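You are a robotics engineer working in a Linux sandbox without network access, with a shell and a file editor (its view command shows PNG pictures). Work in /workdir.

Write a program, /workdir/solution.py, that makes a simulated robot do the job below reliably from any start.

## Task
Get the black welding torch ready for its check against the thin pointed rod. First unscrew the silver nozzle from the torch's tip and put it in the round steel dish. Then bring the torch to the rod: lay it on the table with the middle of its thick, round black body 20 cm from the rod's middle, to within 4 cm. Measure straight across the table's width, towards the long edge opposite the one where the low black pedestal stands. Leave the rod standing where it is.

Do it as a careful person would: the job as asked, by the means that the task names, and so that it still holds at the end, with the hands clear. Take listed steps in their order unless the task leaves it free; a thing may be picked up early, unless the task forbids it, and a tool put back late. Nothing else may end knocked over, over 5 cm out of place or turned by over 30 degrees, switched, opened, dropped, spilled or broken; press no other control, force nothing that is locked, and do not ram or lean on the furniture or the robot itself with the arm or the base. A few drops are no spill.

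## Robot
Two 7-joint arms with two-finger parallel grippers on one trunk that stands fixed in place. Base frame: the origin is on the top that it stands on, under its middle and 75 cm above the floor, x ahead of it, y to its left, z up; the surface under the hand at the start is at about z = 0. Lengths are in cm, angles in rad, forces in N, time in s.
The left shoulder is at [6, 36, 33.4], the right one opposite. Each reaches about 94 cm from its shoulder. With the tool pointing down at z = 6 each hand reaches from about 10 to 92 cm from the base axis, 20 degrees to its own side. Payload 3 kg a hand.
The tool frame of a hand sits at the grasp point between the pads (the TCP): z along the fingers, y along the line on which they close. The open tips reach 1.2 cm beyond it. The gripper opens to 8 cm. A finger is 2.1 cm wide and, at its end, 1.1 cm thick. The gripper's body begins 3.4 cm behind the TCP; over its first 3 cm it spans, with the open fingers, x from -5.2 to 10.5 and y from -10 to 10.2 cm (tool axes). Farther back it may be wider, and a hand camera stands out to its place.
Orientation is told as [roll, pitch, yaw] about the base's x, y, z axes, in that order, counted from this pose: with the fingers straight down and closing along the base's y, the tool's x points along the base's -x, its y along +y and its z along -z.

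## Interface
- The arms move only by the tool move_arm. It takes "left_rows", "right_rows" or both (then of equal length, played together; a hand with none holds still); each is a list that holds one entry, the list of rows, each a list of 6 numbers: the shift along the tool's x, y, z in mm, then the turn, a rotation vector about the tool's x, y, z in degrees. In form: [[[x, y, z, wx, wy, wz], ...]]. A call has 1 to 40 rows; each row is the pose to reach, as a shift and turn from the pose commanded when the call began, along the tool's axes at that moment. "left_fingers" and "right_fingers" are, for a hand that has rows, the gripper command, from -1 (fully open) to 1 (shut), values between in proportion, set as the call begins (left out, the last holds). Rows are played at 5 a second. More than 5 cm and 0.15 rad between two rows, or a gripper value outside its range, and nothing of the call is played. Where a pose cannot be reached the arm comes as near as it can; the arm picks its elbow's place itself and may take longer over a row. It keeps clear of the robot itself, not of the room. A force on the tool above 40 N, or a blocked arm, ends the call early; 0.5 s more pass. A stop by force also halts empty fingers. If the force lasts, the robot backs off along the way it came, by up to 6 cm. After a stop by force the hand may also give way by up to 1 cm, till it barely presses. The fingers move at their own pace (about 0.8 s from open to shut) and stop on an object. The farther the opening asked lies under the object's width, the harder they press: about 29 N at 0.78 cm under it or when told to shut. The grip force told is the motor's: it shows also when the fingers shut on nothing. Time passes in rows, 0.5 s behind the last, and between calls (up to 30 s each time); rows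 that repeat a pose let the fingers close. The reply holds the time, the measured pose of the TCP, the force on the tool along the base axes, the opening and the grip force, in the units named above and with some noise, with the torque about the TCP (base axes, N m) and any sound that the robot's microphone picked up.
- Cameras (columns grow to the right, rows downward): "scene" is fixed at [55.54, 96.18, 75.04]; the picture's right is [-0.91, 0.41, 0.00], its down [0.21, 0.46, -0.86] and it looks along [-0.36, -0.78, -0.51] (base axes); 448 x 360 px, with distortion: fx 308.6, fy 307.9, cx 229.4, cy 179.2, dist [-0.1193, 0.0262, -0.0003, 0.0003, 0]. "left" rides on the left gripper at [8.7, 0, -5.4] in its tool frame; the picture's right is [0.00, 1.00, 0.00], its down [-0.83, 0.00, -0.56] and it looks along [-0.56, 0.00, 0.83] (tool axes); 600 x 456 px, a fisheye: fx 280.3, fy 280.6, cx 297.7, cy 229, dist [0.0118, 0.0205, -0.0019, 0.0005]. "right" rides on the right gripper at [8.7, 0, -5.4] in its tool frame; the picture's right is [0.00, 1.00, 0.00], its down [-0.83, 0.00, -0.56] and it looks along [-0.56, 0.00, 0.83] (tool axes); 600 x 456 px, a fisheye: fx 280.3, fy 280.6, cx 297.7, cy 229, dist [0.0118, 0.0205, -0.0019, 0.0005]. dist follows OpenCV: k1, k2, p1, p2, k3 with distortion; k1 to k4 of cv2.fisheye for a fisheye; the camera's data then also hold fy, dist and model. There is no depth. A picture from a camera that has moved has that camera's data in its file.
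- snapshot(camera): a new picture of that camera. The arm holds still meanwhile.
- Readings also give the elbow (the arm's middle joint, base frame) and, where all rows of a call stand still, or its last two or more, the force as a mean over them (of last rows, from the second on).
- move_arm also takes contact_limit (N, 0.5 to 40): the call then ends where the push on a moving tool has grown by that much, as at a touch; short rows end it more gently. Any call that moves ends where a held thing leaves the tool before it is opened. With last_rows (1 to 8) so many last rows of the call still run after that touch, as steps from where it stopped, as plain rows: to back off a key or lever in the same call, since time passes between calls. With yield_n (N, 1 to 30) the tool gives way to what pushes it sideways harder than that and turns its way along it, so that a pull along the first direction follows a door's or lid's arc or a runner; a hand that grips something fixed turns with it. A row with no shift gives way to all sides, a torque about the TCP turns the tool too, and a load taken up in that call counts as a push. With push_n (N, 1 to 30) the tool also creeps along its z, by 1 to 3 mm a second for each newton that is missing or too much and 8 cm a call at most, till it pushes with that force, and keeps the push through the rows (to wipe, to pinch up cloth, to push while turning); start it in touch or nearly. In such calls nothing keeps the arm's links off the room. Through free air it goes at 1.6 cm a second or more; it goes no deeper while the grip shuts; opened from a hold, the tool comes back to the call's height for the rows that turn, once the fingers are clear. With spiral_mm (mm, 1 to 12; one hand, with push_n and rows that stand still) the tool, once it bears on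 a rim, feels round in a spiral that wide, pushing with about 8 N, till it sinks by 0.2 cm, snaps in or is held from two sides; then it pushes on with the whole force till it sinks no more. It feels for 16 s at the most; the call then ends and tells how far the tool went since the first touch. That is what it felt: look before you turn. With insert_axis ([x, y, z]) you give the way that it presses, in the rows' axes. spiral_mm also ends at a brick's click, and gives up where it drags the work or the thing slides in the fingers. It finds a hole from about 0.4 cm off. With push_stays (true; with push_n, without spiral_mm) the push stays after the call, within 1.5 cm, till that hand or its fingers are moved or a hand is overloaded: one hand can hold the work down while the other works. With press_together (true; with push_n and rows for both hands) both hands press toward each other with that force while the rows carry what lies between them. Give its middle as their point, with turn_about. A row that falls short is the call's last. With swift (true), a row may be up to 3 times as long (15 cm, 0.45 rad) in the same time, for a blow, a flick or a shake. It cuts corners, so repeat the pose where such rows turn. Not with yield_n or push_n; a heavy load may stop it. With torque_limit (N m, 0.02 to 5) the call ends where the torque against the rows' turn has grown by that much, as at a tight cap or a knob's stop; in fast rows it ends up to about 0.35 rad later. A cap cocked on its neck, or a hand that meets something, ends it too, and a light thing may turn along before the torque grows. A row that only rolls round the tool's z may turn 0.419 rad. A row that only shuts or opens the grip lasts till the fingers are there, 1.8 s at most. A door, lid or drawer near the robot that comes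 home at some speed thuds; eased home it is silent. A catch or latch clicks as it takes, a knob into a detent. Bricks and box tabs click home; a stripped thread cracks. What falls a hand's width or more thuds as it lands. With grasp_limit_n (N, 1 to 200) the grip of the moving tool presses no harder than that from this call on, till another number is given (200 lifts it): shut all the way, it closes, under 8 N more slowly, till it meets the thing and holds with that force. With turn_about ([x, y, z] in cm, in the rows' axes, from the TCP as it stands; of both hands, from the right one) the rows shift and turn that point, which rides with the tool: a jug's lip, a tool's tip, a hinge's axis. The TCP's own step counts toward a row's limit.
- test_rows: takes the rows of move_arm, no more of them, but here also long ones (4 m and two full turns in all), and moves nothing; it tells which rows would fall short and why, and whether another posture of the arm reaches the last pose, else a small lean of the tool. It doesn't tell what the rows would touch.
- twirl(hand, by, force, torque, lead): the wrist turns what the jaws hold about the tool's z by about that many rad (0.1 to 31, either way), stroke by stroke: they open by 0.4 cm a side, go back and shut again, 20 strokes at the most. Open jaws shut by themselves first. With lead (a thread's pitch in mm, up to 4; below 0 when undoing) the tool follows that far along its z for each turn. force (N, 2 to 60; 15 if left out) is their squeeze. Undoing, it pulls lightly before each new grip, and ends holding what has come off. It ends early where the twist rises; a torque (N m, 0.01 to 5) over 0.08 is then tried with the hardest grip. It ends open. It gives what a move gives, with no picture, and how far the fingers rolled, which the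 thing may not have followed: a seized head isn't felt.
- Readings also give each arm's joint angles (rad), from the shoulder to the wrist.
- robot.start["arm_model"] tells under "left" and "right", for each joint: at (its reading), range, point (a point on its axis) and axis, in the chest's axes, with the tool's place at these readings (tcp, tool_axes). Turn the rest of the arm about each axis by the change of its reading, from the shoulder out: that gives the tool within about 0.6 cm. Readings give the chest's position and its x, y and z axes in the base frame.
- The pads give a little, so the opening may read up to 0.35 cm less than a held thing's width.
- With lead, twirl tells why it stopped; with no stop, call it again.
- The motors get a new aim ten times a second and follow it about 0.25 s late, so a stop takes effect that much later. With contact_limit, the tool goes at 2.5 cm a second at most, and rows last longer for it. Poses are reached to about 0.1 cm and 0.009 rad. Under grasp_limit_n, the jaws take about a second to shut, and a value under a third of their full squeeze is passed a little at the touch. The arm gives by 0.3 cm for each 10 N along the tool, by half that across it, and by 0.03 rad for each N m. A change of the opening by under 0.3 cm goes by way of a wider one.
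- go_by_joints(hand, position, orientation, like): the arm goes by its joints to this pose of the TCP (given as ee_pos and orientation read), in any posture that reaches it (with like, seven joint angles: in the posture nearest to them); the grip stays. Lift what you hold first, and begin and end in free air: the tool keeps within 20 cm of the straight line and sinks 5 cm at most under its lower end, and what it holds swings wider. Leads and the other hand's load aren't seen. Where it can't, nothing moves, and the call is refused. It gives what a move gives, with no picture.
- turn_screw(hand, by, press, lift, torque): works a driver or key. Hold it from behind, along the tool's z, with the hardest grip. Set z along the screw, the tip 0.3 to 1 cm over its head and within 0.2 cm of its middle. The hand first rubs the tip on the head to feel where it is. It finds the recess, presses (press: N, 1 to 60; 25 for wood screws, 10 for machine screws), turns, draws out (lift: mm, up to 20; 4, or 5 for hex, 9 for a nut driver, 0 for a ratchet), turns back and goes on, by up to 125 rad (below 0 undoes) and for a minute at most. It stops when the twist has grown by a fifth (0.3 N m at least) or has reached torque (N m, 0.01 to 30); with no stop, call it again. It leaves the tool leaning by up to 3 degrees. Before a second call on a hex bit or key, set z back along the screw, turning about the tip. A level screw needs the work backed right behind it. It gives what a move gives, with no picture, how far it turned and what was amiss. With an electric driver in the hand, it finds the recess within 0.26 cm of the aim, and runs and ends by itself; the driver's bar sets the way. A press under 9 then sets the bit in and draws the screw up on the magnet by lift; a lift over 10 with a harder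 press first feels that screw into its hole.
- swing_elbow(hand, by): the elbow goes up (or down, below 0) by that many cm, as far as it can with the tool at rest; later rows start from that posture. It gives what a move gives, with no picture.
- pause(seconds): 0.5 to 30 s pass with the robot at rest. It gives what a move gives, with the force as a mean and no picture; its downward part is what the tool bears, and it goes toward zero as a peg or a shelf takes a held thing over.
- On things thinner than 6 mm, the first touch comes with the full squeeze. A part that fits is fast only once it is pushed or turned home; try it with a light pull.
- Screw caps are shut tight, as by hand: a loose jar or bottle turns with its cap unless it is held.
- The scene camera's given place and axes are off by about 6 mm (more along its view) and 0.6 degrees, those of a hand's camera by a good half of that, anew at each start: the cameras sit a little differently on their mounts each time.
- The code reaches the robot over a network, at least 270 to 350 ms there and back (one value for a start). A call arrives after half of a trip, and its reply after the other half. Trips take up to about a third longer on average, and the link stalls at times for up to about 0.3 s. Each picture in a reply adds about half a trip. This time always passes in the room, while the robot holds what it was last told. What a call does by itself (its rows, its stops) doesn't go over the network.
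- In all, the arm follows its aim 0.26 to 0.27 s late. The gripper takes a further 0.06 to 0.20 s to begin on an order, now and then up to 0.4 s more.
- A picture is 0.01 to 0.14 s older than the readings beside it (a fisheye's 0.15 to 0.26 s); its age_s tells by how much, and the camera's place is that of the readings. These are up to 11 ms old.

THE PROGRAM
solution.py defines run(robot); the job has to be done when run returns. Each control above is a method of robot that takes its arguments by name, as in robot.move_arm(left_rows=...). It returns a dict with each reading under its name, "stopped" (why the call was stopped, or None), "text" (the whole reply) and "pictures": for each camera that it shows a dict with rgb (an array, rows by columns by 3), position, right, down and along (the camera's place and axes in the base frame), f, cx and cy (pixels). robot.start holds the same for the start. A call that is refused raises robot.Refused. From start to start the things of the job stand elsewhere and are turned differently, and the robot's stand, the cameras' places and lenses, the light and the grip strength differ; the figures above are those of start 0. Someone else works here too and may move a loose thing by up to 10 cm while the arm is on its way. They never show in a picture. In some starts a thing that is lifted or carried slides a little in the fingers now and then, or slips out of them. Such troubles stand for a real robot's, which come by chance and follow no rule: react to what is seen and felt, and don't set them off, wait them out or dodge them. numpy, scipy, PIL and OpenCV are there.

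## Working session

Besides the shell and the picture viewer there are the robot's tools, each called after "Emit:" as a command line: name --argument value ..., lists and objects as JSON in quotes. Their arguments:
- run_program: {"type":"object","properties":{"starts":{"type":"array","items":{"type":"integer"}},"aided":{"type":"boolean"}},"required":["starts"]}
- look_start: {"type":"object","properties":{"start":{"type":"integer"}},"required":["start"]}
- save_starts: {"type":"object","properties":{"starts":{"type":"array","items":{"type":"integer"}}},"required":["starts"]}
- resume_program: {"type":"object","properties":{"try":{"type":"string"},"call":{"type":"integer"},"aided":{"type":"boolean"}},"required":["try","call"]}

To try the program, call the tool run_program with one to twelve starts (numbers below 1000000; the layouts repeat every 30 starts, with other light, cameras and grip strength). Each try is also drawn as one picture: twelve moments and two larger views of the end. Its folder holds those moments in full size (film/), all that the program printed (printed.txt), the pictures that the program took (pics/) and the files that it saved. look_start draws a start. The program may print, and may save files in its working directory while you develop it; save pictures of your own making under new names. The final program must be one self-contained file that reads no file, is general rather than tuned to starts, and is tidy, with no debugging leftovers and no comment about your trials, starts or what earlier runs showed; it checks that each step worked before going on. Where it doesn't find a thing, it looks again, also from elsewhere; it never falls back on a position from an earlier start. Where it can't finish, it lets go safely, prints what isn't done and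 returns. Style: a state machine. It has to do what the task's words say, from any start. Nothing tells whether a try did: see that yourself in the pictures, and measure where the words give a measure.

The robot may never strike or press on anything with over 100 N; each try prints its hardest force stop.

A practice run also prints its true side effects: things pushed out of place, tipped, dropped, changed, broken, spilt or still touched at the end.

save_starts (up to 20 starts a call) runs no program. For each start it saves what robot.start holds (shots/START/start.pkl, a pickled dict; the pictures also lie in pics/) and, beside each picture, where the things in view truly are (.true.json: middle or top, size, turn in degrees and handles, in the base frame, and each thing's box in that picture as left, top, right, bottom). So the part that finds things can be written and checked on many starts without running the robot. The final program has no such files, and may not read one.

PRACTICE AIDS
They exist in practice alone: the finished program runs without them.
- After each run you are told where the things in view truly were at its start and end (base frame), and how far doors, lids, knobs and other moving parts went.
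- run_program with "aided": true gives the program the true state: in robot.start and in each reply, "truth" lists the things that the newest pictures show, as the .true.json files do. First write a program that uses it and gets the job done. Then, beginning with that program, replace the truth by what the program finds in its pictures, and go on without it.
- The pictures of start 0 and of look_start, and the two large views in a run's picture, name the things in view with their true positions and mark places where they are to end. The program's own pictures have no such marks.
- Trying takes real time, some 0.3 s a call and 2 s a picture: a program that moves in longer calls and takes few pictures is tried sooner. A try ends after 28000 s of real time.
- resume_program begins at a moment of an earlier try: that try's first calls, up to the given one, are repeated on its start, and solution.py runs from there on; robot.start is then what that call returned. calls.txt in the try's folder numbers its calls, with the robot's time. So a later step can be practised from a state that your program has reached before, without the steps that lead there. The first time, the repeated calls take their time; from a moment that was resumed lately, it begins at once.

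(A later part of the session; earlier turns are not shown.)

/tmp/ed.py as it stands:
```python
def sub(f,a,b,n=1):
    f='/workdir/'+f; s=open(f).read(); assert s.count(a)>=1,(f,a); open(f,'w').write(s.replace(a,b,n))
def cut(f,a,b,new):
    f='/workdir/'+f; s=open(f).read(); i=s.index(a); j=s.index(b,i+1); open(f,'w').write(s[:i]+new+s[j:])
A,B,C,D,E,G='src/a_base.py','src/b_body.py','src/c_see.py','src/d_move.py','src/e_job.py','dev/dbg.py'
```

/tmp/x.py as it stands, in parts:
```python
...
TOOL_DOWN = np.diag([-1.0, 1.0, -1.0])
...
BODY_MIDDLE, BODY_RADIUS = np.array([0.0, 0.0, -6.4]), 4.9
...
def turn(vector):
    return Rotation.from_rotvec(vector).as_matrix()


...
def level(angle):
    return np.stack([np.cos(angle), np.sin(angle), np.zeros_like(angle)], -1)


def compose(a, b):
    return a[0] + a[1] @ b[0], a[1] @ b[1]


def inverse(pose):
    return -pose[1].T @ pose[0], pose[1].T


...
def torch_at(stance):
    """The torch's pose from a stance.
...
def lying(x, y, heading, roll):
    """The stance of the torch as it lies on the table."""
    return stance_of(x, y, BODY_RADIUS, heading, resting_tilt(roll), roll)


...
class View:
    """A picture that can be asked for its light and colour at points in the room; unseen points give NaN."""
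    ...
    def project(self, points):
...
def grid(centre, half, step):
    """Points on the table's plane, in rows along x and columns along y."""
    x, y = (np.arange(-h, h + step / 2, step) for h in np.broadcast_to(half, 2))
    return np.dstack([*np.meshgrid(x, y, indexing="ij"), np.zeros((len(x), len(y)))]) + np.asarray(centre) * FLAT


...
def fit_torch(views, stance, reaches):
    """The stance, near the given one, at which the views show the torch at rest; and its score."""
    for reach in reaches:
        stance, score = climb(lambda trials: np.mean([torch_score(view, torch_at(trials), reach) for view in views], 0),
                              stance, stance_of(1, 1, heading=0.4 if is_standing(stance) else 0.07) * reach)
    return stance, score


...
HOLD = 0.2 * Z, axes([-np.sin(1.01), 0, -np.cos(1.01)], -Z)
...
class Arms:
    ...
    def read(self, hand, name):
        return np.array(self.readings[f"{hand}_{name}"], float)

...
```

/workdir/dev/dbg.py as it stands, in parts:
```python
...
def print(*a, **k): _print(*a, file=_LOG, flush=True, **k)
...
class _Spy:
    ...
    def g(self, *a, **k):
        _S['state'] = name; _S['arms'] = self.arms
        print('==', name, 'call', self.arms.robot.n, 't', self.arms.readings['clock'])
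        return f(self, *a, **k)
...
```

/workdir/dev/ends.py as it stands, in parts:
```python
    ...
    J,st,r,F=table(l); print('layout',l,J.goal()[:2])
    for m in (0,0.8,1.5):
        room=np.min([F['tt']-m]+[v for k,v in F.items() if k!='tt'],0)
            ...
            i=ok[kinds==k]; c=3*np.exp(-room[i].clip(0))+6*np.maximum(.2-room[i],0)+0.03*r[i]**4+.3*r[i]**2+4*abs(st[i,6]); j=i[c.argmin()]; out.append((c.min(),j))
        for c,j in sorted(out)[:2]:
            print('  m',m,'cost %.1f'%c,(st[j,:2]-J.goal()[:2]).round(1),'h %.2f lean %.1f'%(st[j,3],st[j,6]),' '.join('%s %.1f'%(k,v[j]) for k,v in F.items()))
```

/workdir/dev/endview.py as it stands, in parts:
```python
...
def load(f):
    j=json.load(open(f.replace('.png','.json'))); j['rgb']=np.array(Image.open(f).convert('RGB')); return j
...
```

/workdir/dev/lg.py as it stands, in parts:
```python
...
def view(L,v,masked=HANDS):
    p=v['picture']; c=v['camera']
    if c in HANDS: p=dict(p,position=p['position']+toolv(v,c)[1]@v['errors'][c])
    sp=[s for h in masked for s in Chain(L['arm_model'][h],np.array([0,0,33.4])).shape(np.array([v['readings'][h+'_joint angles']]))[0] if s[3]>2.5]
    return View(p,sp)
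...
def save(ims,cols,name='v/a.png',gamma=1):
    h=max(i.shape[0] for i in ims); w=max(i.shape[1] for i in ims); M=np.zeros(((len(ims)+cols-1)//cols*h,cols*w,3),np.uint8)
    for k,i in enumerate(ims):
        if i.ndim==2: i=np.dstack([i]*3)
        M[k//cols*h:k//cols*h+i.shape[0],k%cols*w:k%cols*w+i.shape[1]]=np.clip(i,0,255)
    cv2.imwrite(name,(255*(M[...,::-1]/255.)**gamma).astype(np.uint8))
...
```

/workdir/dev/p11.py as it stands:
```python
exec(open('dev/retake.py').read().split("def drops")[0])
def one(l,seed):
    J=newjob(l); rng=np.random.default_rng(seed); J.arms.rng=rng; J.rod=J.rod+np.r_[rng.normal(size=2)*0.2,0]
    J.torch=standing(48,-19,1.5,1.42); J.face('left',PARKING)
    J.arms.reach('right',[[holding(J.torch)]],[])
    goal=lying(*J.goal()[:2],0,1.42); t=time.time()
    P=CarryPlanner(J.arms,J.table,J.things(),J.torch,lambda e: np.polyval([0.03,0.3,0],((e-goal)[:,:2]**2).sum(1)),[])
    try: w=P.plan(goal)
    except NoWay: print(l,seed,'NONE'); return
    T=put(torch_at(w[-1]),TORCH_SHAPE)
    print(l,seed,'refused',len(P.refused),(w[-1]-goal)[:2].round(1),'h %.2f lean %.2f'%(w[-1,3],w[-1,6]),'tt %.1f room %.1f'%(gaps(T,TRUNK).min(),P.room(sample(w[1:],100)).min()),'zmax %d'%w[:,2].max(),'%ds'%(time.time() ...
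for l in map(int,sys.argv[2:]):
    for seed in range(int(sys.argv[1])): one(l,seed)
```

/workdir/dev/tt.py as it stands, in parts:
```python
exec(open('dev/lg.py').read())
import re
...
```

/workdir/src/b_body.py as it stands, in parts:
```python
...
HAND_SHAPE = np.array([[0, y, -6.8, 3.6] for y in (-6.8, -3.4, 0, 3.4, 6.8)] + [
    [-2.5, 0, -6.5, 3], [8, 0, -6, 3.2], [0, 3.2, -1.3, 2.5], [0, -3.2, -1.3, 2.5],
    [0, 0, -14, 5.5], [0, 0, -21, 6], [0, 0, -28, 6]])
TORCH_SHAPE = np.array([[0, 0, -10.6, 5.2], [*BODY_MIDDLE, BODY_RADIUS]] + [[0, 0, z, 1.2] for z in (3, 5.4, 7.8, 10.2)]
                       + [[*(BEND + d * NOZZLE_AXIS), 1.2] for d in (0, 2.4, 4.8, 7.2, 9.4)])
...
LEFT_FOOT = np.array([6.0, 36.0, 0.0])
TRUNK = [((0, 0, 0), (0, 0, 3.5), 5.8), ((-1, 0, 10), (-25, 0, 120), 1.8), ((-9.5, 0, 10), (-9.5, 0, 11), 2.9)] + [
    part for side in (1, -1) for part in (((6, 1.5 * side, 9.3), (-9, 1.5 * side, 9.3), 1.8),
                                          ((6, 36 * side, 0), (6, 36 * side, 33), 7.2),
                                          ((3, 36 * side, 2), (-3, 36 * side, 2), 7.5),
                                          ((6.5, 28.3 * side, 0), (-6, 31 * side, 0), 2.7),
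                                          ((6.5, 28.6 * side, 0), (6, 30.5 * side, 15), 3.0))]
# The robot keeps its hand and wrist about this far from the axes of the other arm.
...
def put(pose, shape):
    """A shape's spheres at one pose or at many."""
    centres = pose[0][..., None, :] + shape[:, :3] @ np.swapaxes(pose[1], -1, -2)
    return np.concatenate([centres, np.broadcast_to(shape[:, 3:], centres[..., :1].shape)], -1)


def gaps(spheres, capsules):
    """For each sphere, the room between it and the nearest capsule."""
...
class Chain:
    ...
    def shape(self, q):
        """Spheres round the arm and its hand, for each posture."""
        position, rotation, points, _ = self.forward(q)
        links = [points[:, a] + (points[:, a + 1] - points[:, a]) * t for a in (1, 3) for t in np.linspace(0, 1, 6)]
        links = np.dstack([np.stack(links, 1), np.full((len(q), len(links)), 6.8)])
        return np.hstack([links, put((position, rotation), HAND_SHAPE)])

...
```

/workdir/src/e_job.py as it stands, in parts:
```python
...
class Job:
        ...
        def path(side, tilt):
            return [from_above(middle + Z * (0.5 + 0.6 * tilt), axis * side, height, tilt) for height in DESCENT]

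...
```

```bash
cd /workdir && for s in 553 532; do echo "#### $s"; sed -n '/== lay_torch/,$p' runs/087_start$s/log.txt | grep -v "fit \|TRUE\|bear\|rolls\|reach \|changed by" | cut -c1-185 | sed 's/\[\[.*\]\] //' | head -48; done; echo "#### 575"; sed -n '/== check/,$p' runs/087_start575/log.txt | grep -v "fit \|TRUE\|bear\|rolls\|reach \|changed by" | cut -c1-185 | awk '!/carry/ || (++n%25==1)' | head -30
```

```text
#### 553
== lay_torch call 130 t 289.9
    carry [14.05 21.13  4.9  -1.63  1.76  1.42 -0.01] score -7.05 254
    test right hand wou (row 38: the arm would meet the robot's body; short by 1.4 cm and 5.69
    carry [14.37 21.44  4.9  -1.63  1.78  1.42 -0.3 ] score -9.76 249
    test right hand wou (row 35: the arm would meet the robot's body; short by 0.9 cm and 1.67
    carry [14.28 20.92  4.9  -1.43  1.76  1.42  0.01] score -11.1 219
    test every row is i h
    lifted [  1.1   0.1 -12.4] [-0.03  0.    0.04] 3.62
    carried [  0.2   0.2 -12.5] [ 0.03 -0.72  0.01] 3.61
    touched [ 0.22 -0.32  1.13] [  0.4   0.9 -11.3] 3.61
    back off right [0.1, 0.0, 0.1, 0.2]
    test every row is i h
== check call 144 t 359.0
    sight [14.55 19.94  4.9  -1.4   1.76  1.43  0.  ] 0.6 moved [ 0.27 -0.98  0.    0.03]
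    check [14.55 19.94  4.9  -1.4   1.76  1.43  0.  ] [32.4  21.92  0.  ] 2.81
== take_torch call 147 t 359.0
    sight [14.55 19.85  4.9  -1.41  1.76  1.43  0.  ] 0.56 moved [-0.   -0.08  0.   -0.  ]
    sight [14.39 19.68  4.9  -1.38  1.76  1.43  0.  ] 0.49 moved [-0.16 -0.18  0.    0.03]
    at nut [0.06 0.04 0.11] [-0.8  0.4  0.4]
    shut [ 0.83 -0.27 -1.42] 3.61 33.4
== lay_torch call 154 t 376.2
    carry [14.11 21.25  4.9  -1.62  1.76  1.43 -0.01] score -6.19 228
    test every row is i h
    lifted [  0.4  -0.5 -12.7] [-0.03 -0.79  0.01] 3.61
    carried [ -0.1   0.4 -11.6] [ 0.02 -0.77  0.01] 3.61
    touched [ 1.62 -0.64  1.69] [ -0.6  -1.5 -11.7] 3.61
    back off right [0.1, 0.1, 0.1, 0.3]
    test every row is i h
== check call 168 t 423.0
    sight [15.73 20.76  4.9  -1.63  1.76  1.42  0.  ] 0.58 moved [ 1.61 -0.49  0.   -0.01]
    check [15.73 20.76  4.9  -1.63  1.76  1.42  0.  ] [32.4  21.91  0.  ] 3.36
#### 532
== lay_torch call 127 t 286.3
    carry [ 2.85 10.44  4.9  -0.22  1.69  1.42  0.3 ] score -9.39 64
    test every row is i h
    lifted [ -0.2  -0.3 -12.2] [-0.03 -0.01  0.02] 3.62
    carried [ -1.   -0.1 -11.9] [ 0.12 -0.7  -0.2 ] 3.62
    touched [0.02 0.03 0.29] [ 1.3 -0.7 -9.5] 3.62
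    back off right [1.2, 1.0, 1.0, 0.6]
    test every row is i h
== check call 140 t 349.4
    sight [ 3.05  9.98  4.9  -0.14  1.69  1.72  0.  ] 0.45 moved [ 0.2  -0.46  0.    0.08]
    check [ 3.05  9.98  4.9  -0.14  1.69  1.72  0.  ] [22.27 10.38  0.  ] 0.77
== take_torch call 143 t 349.4
    sight [ 2.9  10.23  4.9  -0.22  1.69  1.42  0.3 ] 0.67 moved [-0.15  0.25  0.   -0.08]
    sight [ 3.09  9.99  4.9  -0.21  1.69  1.42  0.3 ] 0.57 moved [ 0.19 -0.24  0.    0.02]
    at nut [-0.01  0.1   0.04] [-0.3  0.  -0.7]
    shut [ 1.24  2.9  -0.53] 3.62 35.6
== lay_torch call 150 t 366.9
    carry [ 3.59 10.47  4.9  -0.36  1.76  1.42  0.  ] score -7.17 96
    test every row is i h
    lifted [ -0.2   0.5 -12.8] [ 0.11 -0.69 -0.18] 3.62
    stop 153 move_arm stopped in row 8 (right hand): the force on the tool passed its limit at 40 N (the reading
Trouble: the right arm was stopped: stopped in row 8 (right hand): the force on the tool passed its limit at 40 N (the readings are from after the stop); the commanded pose is now the m
== recover call 154 t 393.6
    back off right [25.0, 4.5, 3.4, 5.9]
    test every row is i h
== survey call 161 t 414.4
== take_torch call 170 t 427.1
    sight [ 3.33 10.1   4.9   6.05  1.76  1.12  0.3 ] 0.66 moved [-0.01  0.01  0.    0.02]
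    sight [ 3.15 10.08  4.9   6.07  1.76  1.12  0.3 ] 0.57 moved [-0.18 -0.01  0.    0.02]
    at nut [ 0.1  -0.01  0.11] [0.8 1.3 3.3]
    shut [ 2.04  6.99 -5.87] 3.64 36.8
== lay_torch call 178 t 453.9
    carry [ 3.42 10.77  4.9   6.03  1.77  1.12  0.25] score -7.66 72
    test every row is i h
    lifted [  1.2  -0.3 -12.7] [ 0.12 -0.66 -0.17] 3.64
    carried [ -0.9  -0.6 -11.6] [ 0.13 -0.69 -0.16] 3.64
    touched [ 0.09 -0.03  0.34] [ -1.4  -0.1 -12.7] 3.64
    back off right [2.4, 0.8, 0.7, 0.8]
    test every row is i h
== check call 187 t 491.8
    sight [ 3.16 10.12  4.9   6.06  1.77  1.37  0.  ] 0.67 moved [-0.27 -0.65  0.    0.03]
    check [ 3.16 10.12  4.9   6.06  1.77  1.37  0.  ] [22.54 10.34  0.  ] 0.67
#### 575
== check call 150 t 365.6
    sight [12.14  2.96  4.9  -1.31  1.76  1.4   0.  ] 0.52 moved [ 0.11  0.12  0.   -0.  ]
    check [12.14  2.96  4.9  -1.31  1.76  1.4   0.  ] [29.5   2.29  0.  ] 2.77
== take_torch call 153 t 365.6
    sight [12.05  2.89  4.9  -1.31  1.76  1.7  -0.3 ] 0.53 moved [-0.1  -0.07  0.   -0.  ]
    sight [12.13  2.93  4.9  -1.3   1.76  1.7  -0.3 ] 0.43 moved [0.08 0.03 0.   0.01]
    at nut [ 0.1  -0.06 -0.02] [1.  0.8 1. ]
    shut [-3.13 -1.99 -2.29] 3.65 25.0
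== lay_torch call 160 t 387.3
    carry [[17.9, 7.0, 11.4, -1.6, 1.7], [5.2, 17.3, 26.2, -1.3, 1.5], [22.4, 6.1, 13.1, -1.7, 1.7]] [11.43  2.82  4.9  -1.18  1.72  1.7  -0.1 ] score -15.8 0
    carry [[13.5, 16.6, 10.5, -1.6, 1.6], [13.6, 10.6, 14.3, -0.9, 0.6], [15.0, 12.4, 15.0, -1.0, 1.7]] [11.72  3.06  4.9  -1.25  1.68  1.7   0.09] score -28.63 0
    test right hand wou (row 13: the arm would meet the other arm; short by 3.0 cm and 0.209 r
    carry [[26.7, 11.6, 22.0, -1.9, 1.7], [12.7, 16.2, 17.3, -1.7, 1.5], [14.5, 8.1, 9.5, -1.4, 1.8]] [11.47  2.38  4.9  -1.52  1.76  1.7  -0.3 ] score -21.18 0
Trouble: there is no free way for the torch
== recover call 161 t 387.3
    back off right [1.9, 1.6, 2.5, 14.6]
    test every row is i h
== survey call 165 t 461.1
== take_torch call 174 t 476.8
    no way [-0.17 -0.16 -0.13] [3.35 3.35 5.79] [-1.69 -1.64 -1.3 ]
Trouble: the right arm finds no free way
== recover call 176 t 488.7
== survey call 177 t 491.1
== take_torch call 186 t 503.9
    no way [-0.15 -0.15 -0.15] [3.38 3.38 6.31] [-1.54 -1.51 -1.49]
Trouble: the right arm finds no free way
== recover call 188 t 519.0
== survey call 189 t 521.5
== take_torch call 198 t 533.7
    sight [12.08  3.06  4.9   4.98  1.76  1.72 -0.3 ] 0.51 moved [ 0.02  0.33  0.   -0.01]
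```

```bash
cd /workdir && python3 - <<'E'
import pickle, numpy as np
np.set_printoptions(precision=2, suppress=True, linewidth=200)
d=pickle.load(open('runs/087_start553/log.pkl','rb'))
for n,name,r in d['calls']:
    if 135<=n<=142 or 156<=n<=166: print(n,np.array(r['right_ee_pos']),np.array(r['right_orientation']),r['right_gripper_width'],np.array(r['right_force']),np.array(r['right_moment']),(r['stopped'] or '')[11:60])
E
grep -h "touched" runs/07[78]_*/log.txt runs/08*/log.txt >/dev/null; for f in runs/07[78]_*/log.txt runs/08*/log.txt; do s=$(echo $f | sed 's/.*start//;s/\/.*//'); sed -n '/== lay_torch/,$p' $f | grep touched | awk -v s=$s '{gsub(/[\[\]]/," "); if ($4>0.5 || $2*$2+$3*$3>0.1) print s, s%30, $2,$3,$4}'; done; python3 - <<'E'
import sys; sys.path.insert(0,'/workdir/dev')
from endview import *
F=sorted(glob.glob('/workdir/runs/087_start553/pics/*_right.png'))[-4:]; print(F)
T=[]
for f in (F[0],F[3]):
    p=load(f); v=S.View(p); K=3
    img=cv2.resize(cv2.LUT(p['rgb'],(255*(np.arange(256)/255)**0.9).astype(np.uint8)),None,fx=K,fy=K,interpolation=cv2.INTER_CUBIC)
    u=(v.project(np.array([11,27,4.]))*K).astype(int); pad=np.pad(img,((400,400),(400,400),(0,0)))
    T.append(pad[u[1]+400-260:u[1]+400+260,u[0]+400-290:u[0]+400+290])
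Image.fromarray(np.hstack(T)).save('/workdir/v/z553.png')
E
```

```text
135 [ 47.88 -18.93  16.67] [ 0.02 -1.01  1.49] 3.62 [  1.1   0.1 -12.4] [0.   0.05 0.  ] 
136 [28.27  6.06  9.03] [-0.01  0.66 -0.67] 3.61 [  1.4  -0.1 -11.4] [-0.41 -0.6   0.01] 
137 [24.89  8.67  7.15] [ 0.02  0.74 -0.95] 3.61 [  0.2   0.2 -12.5] [-0.61 -0.39  0.01] 
138 [15.39 14.18  4.81] [ 0.01  0.76 -1.42] 3.61 [  0.4   0.9 -11.3] [-0.71 -0.1   0.01] row 40 (right hand): the force on the tool change
139 [15.31 14.11  4.57] [ 0.    0.76 -1.42] 3.61 [-1.3 -1.8 -9.1] [-0.57 -0.03  0.09] 
140 [15.33 14.08  4.52] [ 0.    0.77 -1.42] 3.61 [-2.5 -2.3 -3.1] [-0.38  0.01  0.19] 
141 [15.38 13.93  4.54] [ 0.    0.77 -1.42] 7.03 [-0.3 -0.2  0.4] [-0.04 -0.02 -0.01] 
142 [15.39 14.16 10.24] [ 0.01  0.76 -1.42] 7.03 [ 1.   0.1 -0.1] [ 0.01 -0.03  0.02] 
156 [15.73 13.27  9.19] [-0.    0.74 -1.39] 3.61 [  0.4  -0.5 -12.7] [-0.77 -0.16 -0.02] 
157 [18.61 13.46  7.22] [-0.02  0.75 -1.53] 3.61 [ -0.1   0.4 -11.6] [-0.77 -0.02  0.02] 
158 [15.43 14.13  5.35] [-0.02  0.77 -1.61] 3.61 [ -0.6  -1.5 -11.7] [-0.65  0.03 -0.07] row 16 (right hand): the force on the tool change
159 [15.47 14.17  5.09] [-0.03  0.76 -1.62] 3.61 [  1.7  -2.4 -10.4] [-0.39  0.15 -0.08] 
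160 [15.47 14.16  4.74] [-0.02  0.75 -1.61] 3.61 [  0.3  -2.4 -12.5] [-0.79  0.03 -0.05] 
161 [15.46 14.17  4.56] [-0.03  0.76 -1.62] 3.61 [ 1.4 -3.5 -9.1] [-0.38  0.13 -0.07] 
162 [15.45 14.15  4.24] [-0.02  0.76 -1.61] 3.61 [  1.7  -4.7 -11.4] [-0.62  0.1  -0.09] 
163 [15.47 14.18  4.04] [-0.03  0.77 -1.62] 3.61 [ 1.7 -5.1 -7.9] [-0.21  0.22  0.02] 
164 [15.4  14.17  3.93] [-0.02  0.77 -1.62] 3.61 [ 1.1 -4.8 -3.3] [-0.19  0.03 -0.12] 
165 [15.43 14.17  3.92] [-0.02  0.77 -1.62] 7.05 [-0.5  0.5  0. ] [-0.02  0.03  0.01] 
166 [15.37 14.42  9.67] [-0.01  0.76 -1.6 ] 7.05 [0.4 0.1 0.4] [ 0.   -0.01  0.01] 
500 20 1.42 -2.61 2.84
506 26 -0. -0.06 0.55
523 13 1.76 -0.48 1.89
523 13 0.06 0.01 0.67
511 1 0.06 -0. 1.2
518 8 0.01 0.2 1.82
520 10 0.04 -0.05 1.17
521 11 -0.05 -0.02 0.51
526 16 0.01 0.23 2.06
528 18 1.78 0.56 2.21
611 11 0.05 0.03 0.68
553 13 0.22 -0.32 1.13
553 13 1.62 -0.64 1.69
562 22 0.42 0.24 5.13
['/workdir/runs/087_start553/pics/178_right.png', '/workdir/runs/087_start553/pics/183_right.png', '/workdir/runs/087_start553/pics/185_right.png', '/workdir/runs/087_start553/pics/204_right.png']
```

View /workdir/v/z553.png

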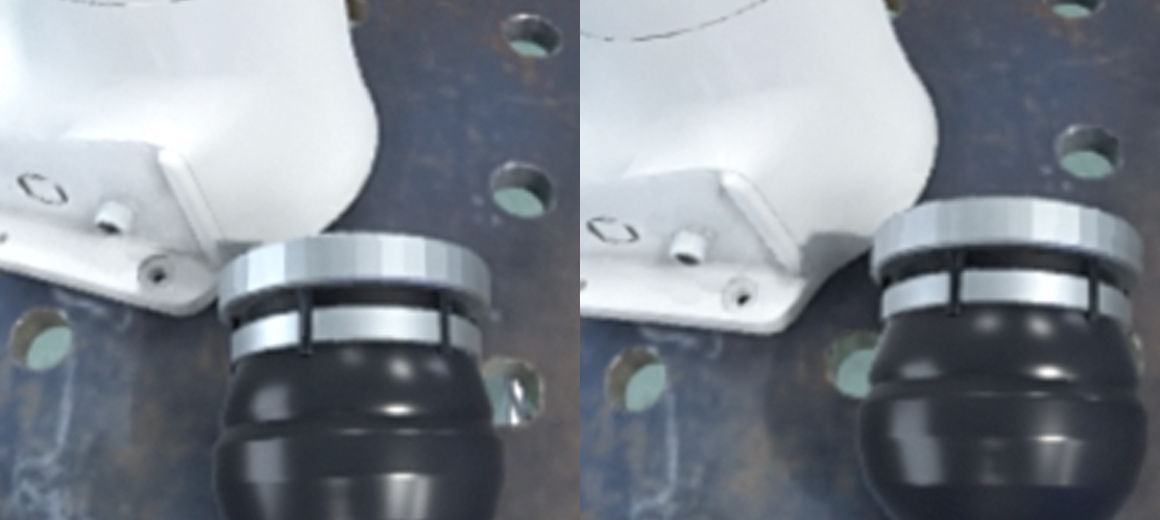

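```bash
cd /workdir && cat > dev/foot.py <<'E'
exec(open('dev/lg.py').read())
import json
from PIL import Image
def ld(f):
    j=json.load(open(f.replace('.png','.json'))); j['rgb']=np.array(Image.open(f).convert('RGB')); return j
def torchpose(r):
    P=np.array(r['right_ee_pos']); R=Rotation.from_euler('xyz',r['right_orientation']).as_matrix()@TOOL_DOWN
    T=compose((P,R),inverse(HOLD)); return T[0],T[1]@turn(Z*1.42)
T=[]
for run,ns in (('087_start553',(138,140,158,161,164)),):
    L=load(run)
    for n,name,r in L['calls']:
        if n in ns:
            t=torchpose(r); S=put(t,TORCH_SHAPE); g=np.array([gaps(S,[k]).min() for k in TRUNK]); print(n,'flange',(t[0]-13.05*t[1][:,2]).round(1),'gaps',g.round(1))
F=sorted(glob.glob('runs/087_start553/pics/*_right.png'))
for f in (F[-1],F[-3]):
    p=ld(f); v=View(p); print(p['position']); K=16
    G=grid(np.array([6,32,0]),18,1/K)[::-1,::-1]
    im=cv2.remap(p['rgb'],v.project(G).astype(np.float32),None,cv2.INTER_CUBIC)
    S=np.concatenate([G,np.zeros((*G.shape[:2],1))],-1); g=gaps(S,TRUNK); im[abs(g)<0.05]=(255,0,0)
    for k in range(0,36*K,5*K): im[k+4*K if k+4*K<len(im) else 0,::4]=(255,255,0); im[::4,k]=(255,255,0)
    T.append(im)
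Image.fromarray(np.hstack(T)).save('v/foot.png')
E
python3 dev/foot.py
```

```text
138 flange [13.5 27.   7.4] gaps [ 6.5 13.5 19.8  8.7  1.4  3.7  2.8  0.7  7.5 22.5 22.9 19.5 19.4]
140 flange [13.4 26.9  7.2] gaps [ 6.5 13.8 19.9  9.   1.4  3.7  2.7  0.7  7.9 22.4 22.9 19.3 19.3]
158 flange [15.8 27.1  8. ] gaps [ 3.1 10.4 16.3  6.4  2.5  5.2  4.6  2.4  5.2 22.8 22.9 19.7 19.7]
161 flange [15.9 27.1  7.2] gaps [ 3.  10.7 16.6  6.9  2.5  5.   4.1  2.4  5.8 22.9 23.  19.7 19.7]
164 flange [15.9 27.1  6.7] gaps [ 2.9 11.2 16.8  7.4  2.5  4.8  3.8  2.3  6.5 22.9 23.  19.7 19.7]
[15.51, 12.39, 31.87]
[16.94, 5.66, 31.85]
```

View /workdir/v/foot.png

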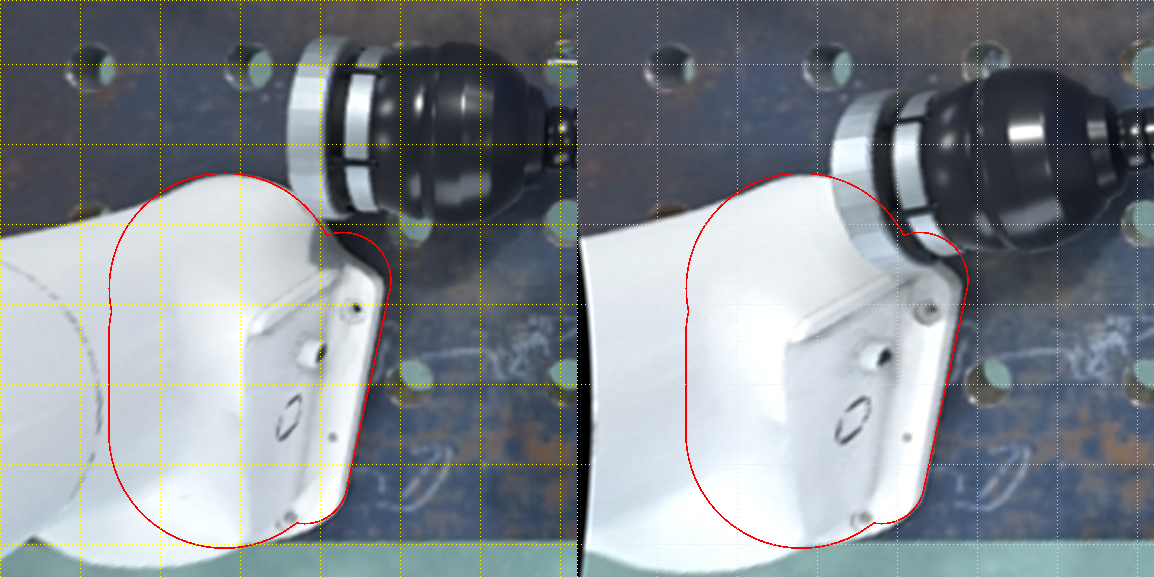

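```bash
cd /workdir && cat > dev/foot2.py <<'E'
exec(open('dev/lg.py').read())
import re
A=level(np.linspace(0,6.283,36))
PTS=np.vstack([A*r+Z*z for z,r in [(-13.05,4.7),(-11.3,4.7),(-8.3,4.5),(-6.5,4.9),(-4.5,4.55)]])
def near(t):
    P=t[0]+PTS@t[1].T; P[:,1]=abs(P[:,1]); d=np.linalg.norm((P-LEFT_FOOT)[:,:2],axis=1); return d.min(),P[d.argmin()].round(1)
def torchpose(r):
    P=np.array(r['right_ee_pos']); R=Rotation.from_euler('xyz',r['right_orientation']).as_matrix()@TOOL_DOWN
    return compose((P,R),inverse(HOLD))
rows=[]
for f in sorted(glob.glob('runs/0[678]*/log.txt')):
    s=open(f).read(); n=int(f.split('start')[1].split('/')[0])
    if '== lay_torch' not in s: continue
    try: L=pickle.load(open(f.replace('.txt','.pkl'),'rb')); C={k:r for k,_,r in L['calls']}
    except Exception: continue
    for part in s.split('== lay_torch')[1:]:
        part=part.split('== take_torch')[0]
        m=re.search(r'stop (\d+) move_arm[^\n]*\n\s+touched \[(.*?)\]',part); c=re.findall(r'  sight \[(.*?)\]',part)
        if not m or int(m[1]) not in C: continue
        d,p=near(torchpose(C[int(m[1])])); st=np.array(c[0].split(),float) if c else np.zeros(0)
        e=near(torch_at(st)) if len(st)==7 else (0,'')
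        if d<12.5: rows.append((d,f[5:17],n%30,p,'early',np.array(m[2].split(),float),'final %.1f'%e[0],e[1]))
for r in sorted(rows,key=lambda r:r[0]): print('%.1f'%r[0],*r[1:])
import json
from PIL import Image
for f,g in (('086_start613',(12.5,20.3,-.16,1.7)),('083_start600',(2.1,-19.1,2.8,1.42))):
    f=sorted(glob.glob(f'runs/{f}/pics/*_right.png'))[-1]; j=json.load(open(f.replace('.png','.json'))); j['rgb']=np.array(Image.open(f).convert('RGB'))
    st,sc=fit_torch([View(j)],lying(*g),(.8,.6,.3,.15)); print(f,st,round(sc,2),near(torch_at(st)))
E
python3 dev/foot2.py
```

```text
9.6 075_start403 13 [ 9.9 27.2  5.8] early [ 0.62 -0.52  1.47] final 10.1 [10.5 27.   4.4]
9.7 075_start390 0 [ 3.8 26.6 10.4] early [-1.54  0.2   4.6 ] final 0.0 
9.7 087_start553 13 [ 9.6 27.   4.8] early [ 0.22 -0.32  1.13] final 10.4 [10.  26.4  3. ]
9.8 066_start313 13 [ 9.9 27.1  4.5] early [ 0.75 -0.64  1.33] final 9.7 [ 9.8 27.1  3.7]
9.9 078_start510 0 [ 5.  26.1  6.2] early [-0.05  0.06  0.13] final 10.8 [ 5.7 25.2  5.9]
10.0 078_start523 13 [ 7.6 26.2  7. ] early [0.06 0.01 0.67] final 10.3 [ 7.9 25.9  6. ]
10.0 087_start553 13 [11.2 27.4  7.1] early [ 1.62 -0.64  1.69] final 9.9 [11.5 27.7  5.2]
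10.1 066_start300 0 [ 5.  26.   5.7] early [-0.08  0.   -0.34] final 10.9 [ 5.6 25.1  5.9]
10.4 081_start553 13 [ 6.9 25.7  5.7] early [ 0.09 -0.05  0.29] final 10.6 [ 7.2 25.5  5.9]
10.4 078_start523 13 [11.1 27.   6.4] early [ 1.76 -0.48  1.89] final 11.0 [11.  26.2  5.1]
11.9 081_start540 0 [ 3.9 24.3  4.9] early [ 0.02 -0.04  0.05] final 12.0 [ 4.  24.1  4.8]
runs/086_start613/pics/176_right.png [12.56 19.76  4.9  -0.18  1.7   1.7   0.  ] 0.4 (np.float64(10.466951269299123), array([ 6.9, 25.6,  5.9]))
runs/083_start600/pics/187_right.png [  1.13 -18.41   4.9    2.82   1.76   1.42   0.  ] 0.63 (np.float64(11.060409543750213), array([ 5.9, 24.9,  5.9]))
```

```bash
cd /workdir && grep -n -A8 "^# Capsules (end" src/*.py | cut -c1-170; python3 - <<'E'
exec(open('/tmp/ed.py').read())
f=B if "TRUNK = [" in open(B).read() else A
sub(f,'''                                          ((6.5, 28.6 * side, 0), (6, 30.5 * side, 15), 3.0))]''','''                                          ((6, 36 * side, 0), (6, 36 * side, 12), 10.5))]''')
E
sed -i 's/sorted(out)\[:2\]/sorted(out)[:3]/; s/for m in (0,0.8,1.5)/for m in (0,)/' dev/ends.py; python3 dev/ends.py 13 0 9 28 3 8 12 29
```

```text
src/b_body.py:11:# Capsules (end, end, radius) round the trunk: the leaning mast with its foot and plate, and the arms' columns and feet.
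src/b_body.py-12-# They leave a little room, so a thing touches the trunk only if it reaches this deep into them.
src/b_body.py-13-TOUCHING = 0.4
src/b_body.py-14-LEFT_FOOT = np.array([6.0, 36.0, 0.0])
src/b_body.py-15-TRUNK = [((0, 0, 0), (0, 0, 3.5), 5.8), ((-1, 0, 10), (-25, 0, 120), 1.8), ((-9.5, 0, 10), (-9.5, 0, 11), 2.9)] + [
src/b_body.py-16-    part for side in (1, -1) for part in (((6, 1.5 * side, 9.3), (-9, 1.5 * side, 9.3), 1.8),
src/b_body.py-17-                                          ((6, 36 * side, 0), (6, 36 * side, 33), 7.2),
src/b_body.py-18-                                          ((3, 36 * side, 2), (-3, 36 * side, 2), 7.5),
src/b_body.py-19-                                          ((6.5, 28.3 * side, 0), (-6, 31 * side, 0), 2.7),
layout 13 [12.4 22. ]
  m 0 cost 5.6 [ 0.9 -0.2] h 0.29 lean -0.3 tt 0.0 ht 1.4 trod 0.1 hrod 0.2 shy 0.0 tab 15.3
  m 0 cost 7.7 [2.8 0.2] h -2.28 lean 0.3 tt 0.3 ht 0.9 trod 6.7 hrod 15.8 shy 1.3 tab 0.8
  m 0 cost 10.0 [ 0.4 -2.8] h -0.41 lean 0.0 tt -0.2 ht 8.1 trod 6.2 hrod 0.2 shy 9.1 tab 14.8
layout 0 [  1.36 -20.04]
  m 0 cost 1.4 [0.1 1.2] h 3.08 lean 0.0 tt 1.2 ht 3.6 trod 8.4 hrod 16.5 shy 34.2 tab 2.0
  m 0 cost 2.9 [0.2 1.7] h 2.79 lean 0.0 tt 0.5 ht 1.3 trod 9.0 hrod 15.1 shy 30.3 tab 7.3
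  m 0 cost 10.0 [-2.5 -0.3] h 1.03 lean 0.0 tt -0.5 ht -0.4 trod -0.4 hrod -0.4 shy 28.3 tab 6.8
layout 9 [ 8.8 14.4]
  m 0 cost 1.0 [-0.6 -0.2] h -0.66 lean 0.0 tt 3.6 ht 1.4 trod 8.7 hrod 1.3 shy 12.2 tab 10.2
  m 0 cost 1.7 [-0.5 -0. ] h -0.33 lean 0.3 tt 4.6 ht 4.7 trod 2.4 hrod 2.0 shy 9.5 tab 10.3
  m 0 cost 6.4 [ 0.5 -0.3] h 0.44 lean 0.0 tt 2.7 ht 1.1 trod 2.4 hrod -0.3 shy -0.4 tab 11.3
layout 28 [ 9.8 11.4]
  m 0 cost 0.8 [-0.5 -0.4] h -0.74 lean 0.0 tt 3.8 ht 1.6 trod 9.9 hrod 1.6 shy 16.2 tab 11.3
  m 0 cost 1.6 [-0.7  0.6] h 0.44 lean 0.0 tt 0.8 ht 2.6 trod 3.1 hrod 1.1 shy 1.1 tab 11.1
  m 0 cost 1.7 [-0.5 -0. ] h -0.33 lean 0.3 tt 2.9 ht 4.6 trod 2.4 hrod 2.0 shy 12.5 tab 11.3
layout 3 [ 10.4 -13.8]
  m 0 cost 0.6 [0.1 0.5] h 0.82 lean 0.0 tt 4.0 ht 1.7 trod 10.7 hrod 1.8 shy 21.6 tab 12.5
  m 0 cost 2.0 [-0.9  0.2] h 0.39 lean -0.3 tt 5.1 ht 5.4 trod 2.0 hrod 1.8 shy 23.7 tab 11.5
  m 0 cost 4.5 [1.9 0.2] h 1.22 lean 0.3 tt 3.4 ht 0.5 trod 10.2 hrod 3.4 shy 22.4 tab 14.3
layout 8 [ 11. -12.]
  m 0 cost 0.5 [0.3 0.6] h 0.86 lean 0.0 tt 5.4 ht 2.0 trod 11.2 hrod 2.0 shy 19.7 tab 13.3
  m 0 cost 2.0 [-0.9  0.2] h 0.39 lean -0.3 tt 4.0 ht 5.3 trod 2.0 hrod 1.8 shy 22.1 tab 12.1
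  m 0 cost 3.3 [1.  0.3] h 1.20 lean 0.3 tt 5.2 ht 0.6 trod 11.1 hrod 3.8 shy 20.5 tab 14.0
layout 12 [  5.8 -13.5]
  m 0 cost 1.4 [-0.7  0.6] h 0.44 lean 0.0 tt 3.3 ht 1.0 trod 3.1 hrod 1.1 shy 22.9 tab 12.1
  m 0 cost 2.1 [-0.6  0.5] h 0.36 lean -0.3 tt 3.3 ht 1.6 trod 1.7 hrod 1.5 shy 22.4 tab 12.2
layout 29 [ 4.9 12.1]
  m 0 cost 1.9 [-0.1  0. ] h -0.30 lean 0.3 tt 2.4 ht 1.5 trod 1.7 hrod 1.6 shy 9.4 tab 11.8
  m 0 cost 2.0 [-0.  -0.7] h -0.44 lean 0.0 tt 1.7 ht 0.7 trod 5.1 hrod 0.5 shy 10.5 tab 11.9
  m 0 cost 4.3 [-0.1 -1.6] h 2.44 lean -0.3 tt 0.4 ht 1.9 trod 9.3 hrod 19.2 shy 0.4 tab 0.4
```

```bash
cd /workdir && python3 - <<'E'
exec(open('/tmp/ed.py').read())
sub(B,"(6, 36 * side, 12), 10.5)","(6, 36 * side, 12), 10.3)")
E
OMP_NUM_THREADS=1 timeout 550 python3 dev/p11.py 10 13 > /tmp/a.txt & OMP_NUM_THREADS=1 timeout 550 python3 dev/p11.py 5 0 9 > /tmp/b.txt; wait; cat /tmp/a.txt /tmp/b.txt
```

```text
13 0 refused 0 [ 0.1 -2.1] h -0.12 lean 0.29 tt 0.4 room 0.3 zmax 10 11s
13 1 refused 0 [ 0.2 -2.4] h -0.12 lean 0.26 tt 0.4 room 0.3 zmax 10 10s
13 2 refused 0 [ 0.3 -2.1] h -0.15 lean 0.24 tt 0.3 room 0.2 zmax 10 10s
13 3 refused 0 [ 0.3 -2. ] h -0.15 lean 0.27 tt 0.7 room 0.5 zmax 10 9s
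13 4 refused 0 [ 0.1 -2.4] h -0.18 lean 0.17 tt 0.3 room 0.2 zmax 10 10s
13 5 refused 0 [-0.1 -2. ] h -0.13 lean 0.26 tt 0.3 room -1.0 zmax 10 9s
13 6 refused 0 [ 2.1 -0.5] h 4.00 lean 0.30 tt 0.4 room 0.3 zmax 14 11s
13 7 refused 0 [ 0.  -2.2] h -0.12 lean 0.27 tt 0.3 room 0.3 zmax 10 10s
13 8 refused 0 [ 0.1 -2.1] h -0.13 lean 0.27 tt 0.5 room 0.4 zmax 11 10s
13 9 refused 0 [ 0.2 -2.2] h -0.12 lean 0.29 tt 0.4 room 0.4 zmax 10 10s
0 0 refused 0 [-0.3  1.3] h -3.25 lean 0.00 tt 1.3 room -14.3 zmax 48 11s
0 1 refused 0 [-0.1  1.3] h 2.90 lean 0.02 tt 0.9 room 0.3 zmax 43 9s
0 2 refused 0 [-0.6  1.3] h 2.98 lean 0.04 tt 1.1 room -6.3 zmax 35 10s
0 3 refused 0 [-0.1  1.4] h 3.03 lean 0.01 tt 0.9 room -7.3 zmax 32 10s
0 4 refused 0 [-0.3  1.3] h 3.00 lean 0.05 tt 1.2 room -8.0 zmax 38 10s
9 0 refused 0 [-0.6 -0.2] h -0.32 lean 0.25 tt 5.0 room 1.2 zmax 14 11s
9 1 refused 0 [-0.7  0.2] h -0.41 lean 0.14 tt 4.2 room 1.7 zmax 14 10s
9 2 refused 0 [-1.1  0.1] h -0.59 lean 0.02 tt 3.8 room 1.6 zmax 17 10s
9 3 refused 0 [-0.8 -0.2] h -0.38 lean 0.16 tt 5.0 room 1.7 zmax 17 9s
9 4 refused 0 [-1.1 -0.1] h -0.60 lean -0.00 tt 4.0 room 1.5 zmax 17 10s
```

```bash
cd /workdir && cat > dev/early.py <<'E'
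exec(open('dev/lg.py').read())
import re
def hp(r): return np.array(r['right_ee_pos']),Rotation.from_euler('xyz',r['right_orientation']).as_matrix()@TOOL_DOWN
for f in sorted(glob.glob('runs/07[5-9]*/log.txt')+glob.glob('runs/08*/log.txt')):
    s=open(f).read(); n=int(f.split('start')[1].split('/')[0])
    for part in s.split('== lay_torch')[1:]:
        part=part.split('== take_torch')[0]
        m=re.search(r'stop (\d+) move_arm[^\n]*\n\s+touched \[(.*?)\]',part)
        if not m or float(m[2].split()[2])<1.1 or n%30 in (0,13): continue
        L=pickle.load(open(f.replace('.txt','.pkl'),'rb')); C={k:r for k,_,r in L['calls']}; k=int(m[1])
        h=hp(C[k]); T=compose(h,inverse(HOLD)); T=T[0],T[1]@turn(Z*1.42)
        gt=np.array([gaps(put(T,TORCH_SHAPE),[c]).min() for c in TRUNK]); gh=np.array([gaps(put(h,HAND_SHAPE),[c]).min() for c in TRUNK])
        print(f[5:17],n%30,'early',m[2],'body',(T[0]+T[1]@BODY_MIDDLE).round(1),'torch gap %.1f(%d) hand gap %.1f(%d)'%(gt.min(),gt.argmin(),gh.min(),gh.argmin()))
        for j in range(k-1,k+14):
            r=C.get(j)
            if r is None or r['right_gripper_width']>5: break
            if j<k+4 or j%3==0: print('     ',j,'z %.2f w %.2f'%(r['right_ee_pos'][2],r['right_gripper_width']),np.array(r['right_force']),np.array(r['right_moment']))
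E
python3 dev/early.py
```

```text
078_start500 20 early  1.42 -2.61  2.84 body [20.  -0.4  7.8] torch gap 4.1(3) hand gap 13.9(8)
      135 z 7.14 w 3.47 [ -0.2  -0.6 -12.3] [-0.48 -0.56  0.02]
      136 z 6.50 w 3.47 [ -0.5   0.1 -11.5] [-0.45 -0.41  0.08]
      137 z 6.30 w 3.46 [ 0.7 -0.7 -3. ] [-0.22 -0.03  0.04]
      138 z 6.28 w 3.46 [ 0.1 -0.7 -0.3] [-0.14  0.01  0.03]
081_start511 1 early  0.06 -0.    1.2  body [14.   7.4  6.2] torch gap 3.7(3) hand gap 5.1(8)
      138 z 6.87 w 3.64 [  0.4   0.5 -12. ] [-0.57 -0.48  0.01]
      139 z 4.84 w 3.64 [  1.2  -1.5 -10.3] [-0.49 -0.47  0.02]
      140 z 4.78 w 3.64 [ 2.  -3.6 -0.8] [-0.11 -0.13  0.04]
082_start518 8 early 0.01 0.2  1.82 body [ 11.4 -11.2   6.8] torch gap 4.7(8) hand gap 2.9(3)
      156 z 8.46 w 3.61 [  0.2  -0.3 -12.3] [ 0.53 -0.5   0.04]
      157 z 6.91 w 3.61 [ 0.1  0.5 -9.2] [ 0.11 -0.15  0.08]
      158 z 6.83 w 3.61 [ 3.9  2.6 -5.3] [ 0.07 -0.14  0.12]
      159 z 6.73 w 3.61 [ 4.   2.2 -2.3] [-0.14  0.01  0.13]
082_start520 10 early  0.04 -0.05  1.17 body [19.8 -1.8  6.1] torch gap 7.0(8) hand gap 7.2(3)
      150 z 11.95 w 3.61 [  0.3   0.6 -12. ] [ 0.76 -0.02 -0.01]
      151 z 4.83 w 3.60 [ -0.5   0.7 -12.2] [ 0.74 -0.1   0.02]
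      152 z 4.70 w 3.60 [ 2.1  1.8 -4.3] [ 0.33 -0.04  0.12]
      153 z 4.64 w 3.60 [2.6 1.2 0. ] [-0.01 -0.01  0.17]
082_start526 16 early 0.01 0.23 2.06 body [20. -8.  7.] torch gap 8.9(8) hand gap 6.7(3)
      196 z 7.98 w 3.61 [ -0.8  -0.2 -11.7] [ 0.74 -0.29 -0.01]
      197 z 5.72 w 3.61 [  0.6   1.5 -10.6] [ 0.69 -0.28  0.02]
      198 z 5.68 w 3.61 [-0.6  1.4 -3.4] [ 0.27 -0.04 -0.09]
      199 z 5.65 w 3.61 [-0.1  2.1 -1.3] [ 0.15 -0.04 -0.05]
082_start528 18 early 1.78 0.56 2.21 body [14.1 -3.2  7.2] torch gap 1.8(8) hand gap 4.0(3)
      131 z 8.70 w 3.60 [ -0.2  -0.5 -12.4] [ 0.77 -0.03 -0.02]
      132 z 5.89 w 3.60 [-0.3 -0.5 -9.9] [ 0.56 -0.17 -0.01]
      133 z 5.81 w 3.60 [ 1.3  2.5 -3. ] [ 0.33 -0.14  0.03]
      134 z 5.78 w 3.60 [0.3 3.  0.2] [ 0.11 -0.06 -0.04]
087_start562 22 early 0.42 0.24 5.13 body [ 4.3 10.3  9.8] torch gap 2.1(3) hand gap 1.2(3)
      175 z 9.39 w 3.60 [-5.5  4.5 -8.1] [-0.25 -1.43  0.64]
      176 z 8.80 w 3.60 [ -1.9   0.  -13.3] [-0.22 -0.76  0.04]
      177 z 8.59 w 3.60 [-2.   0.9 -8.4] [-0.16 -1.19  0.08]
      178 z 8.34 w 3.60 [-3.5  0.6 -9.5] [-0.18 -1.21  0.1 ]
      179 z 8.09 w 3.60 [-3.8 -0.4 -7.8] [-0.14 -1.53  0.13]
      180 z 7.90 w 3.60 [-5.8  0.6 -6. ] [-0.07 -1.76  0.15]
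      183 z 7.47 w 3.60 [-5.2 -0.1 -5.8] [-0.09 -1.81  0.12]
      186 z 7.12 w 3.60 [-4.6  0.9 -5.9] [-0.13 -1.87  0.13]
      189 z 6.58 w 3.60 [-4.3  0.2 -7.7] [-0.2  -1.64  0.18]
```

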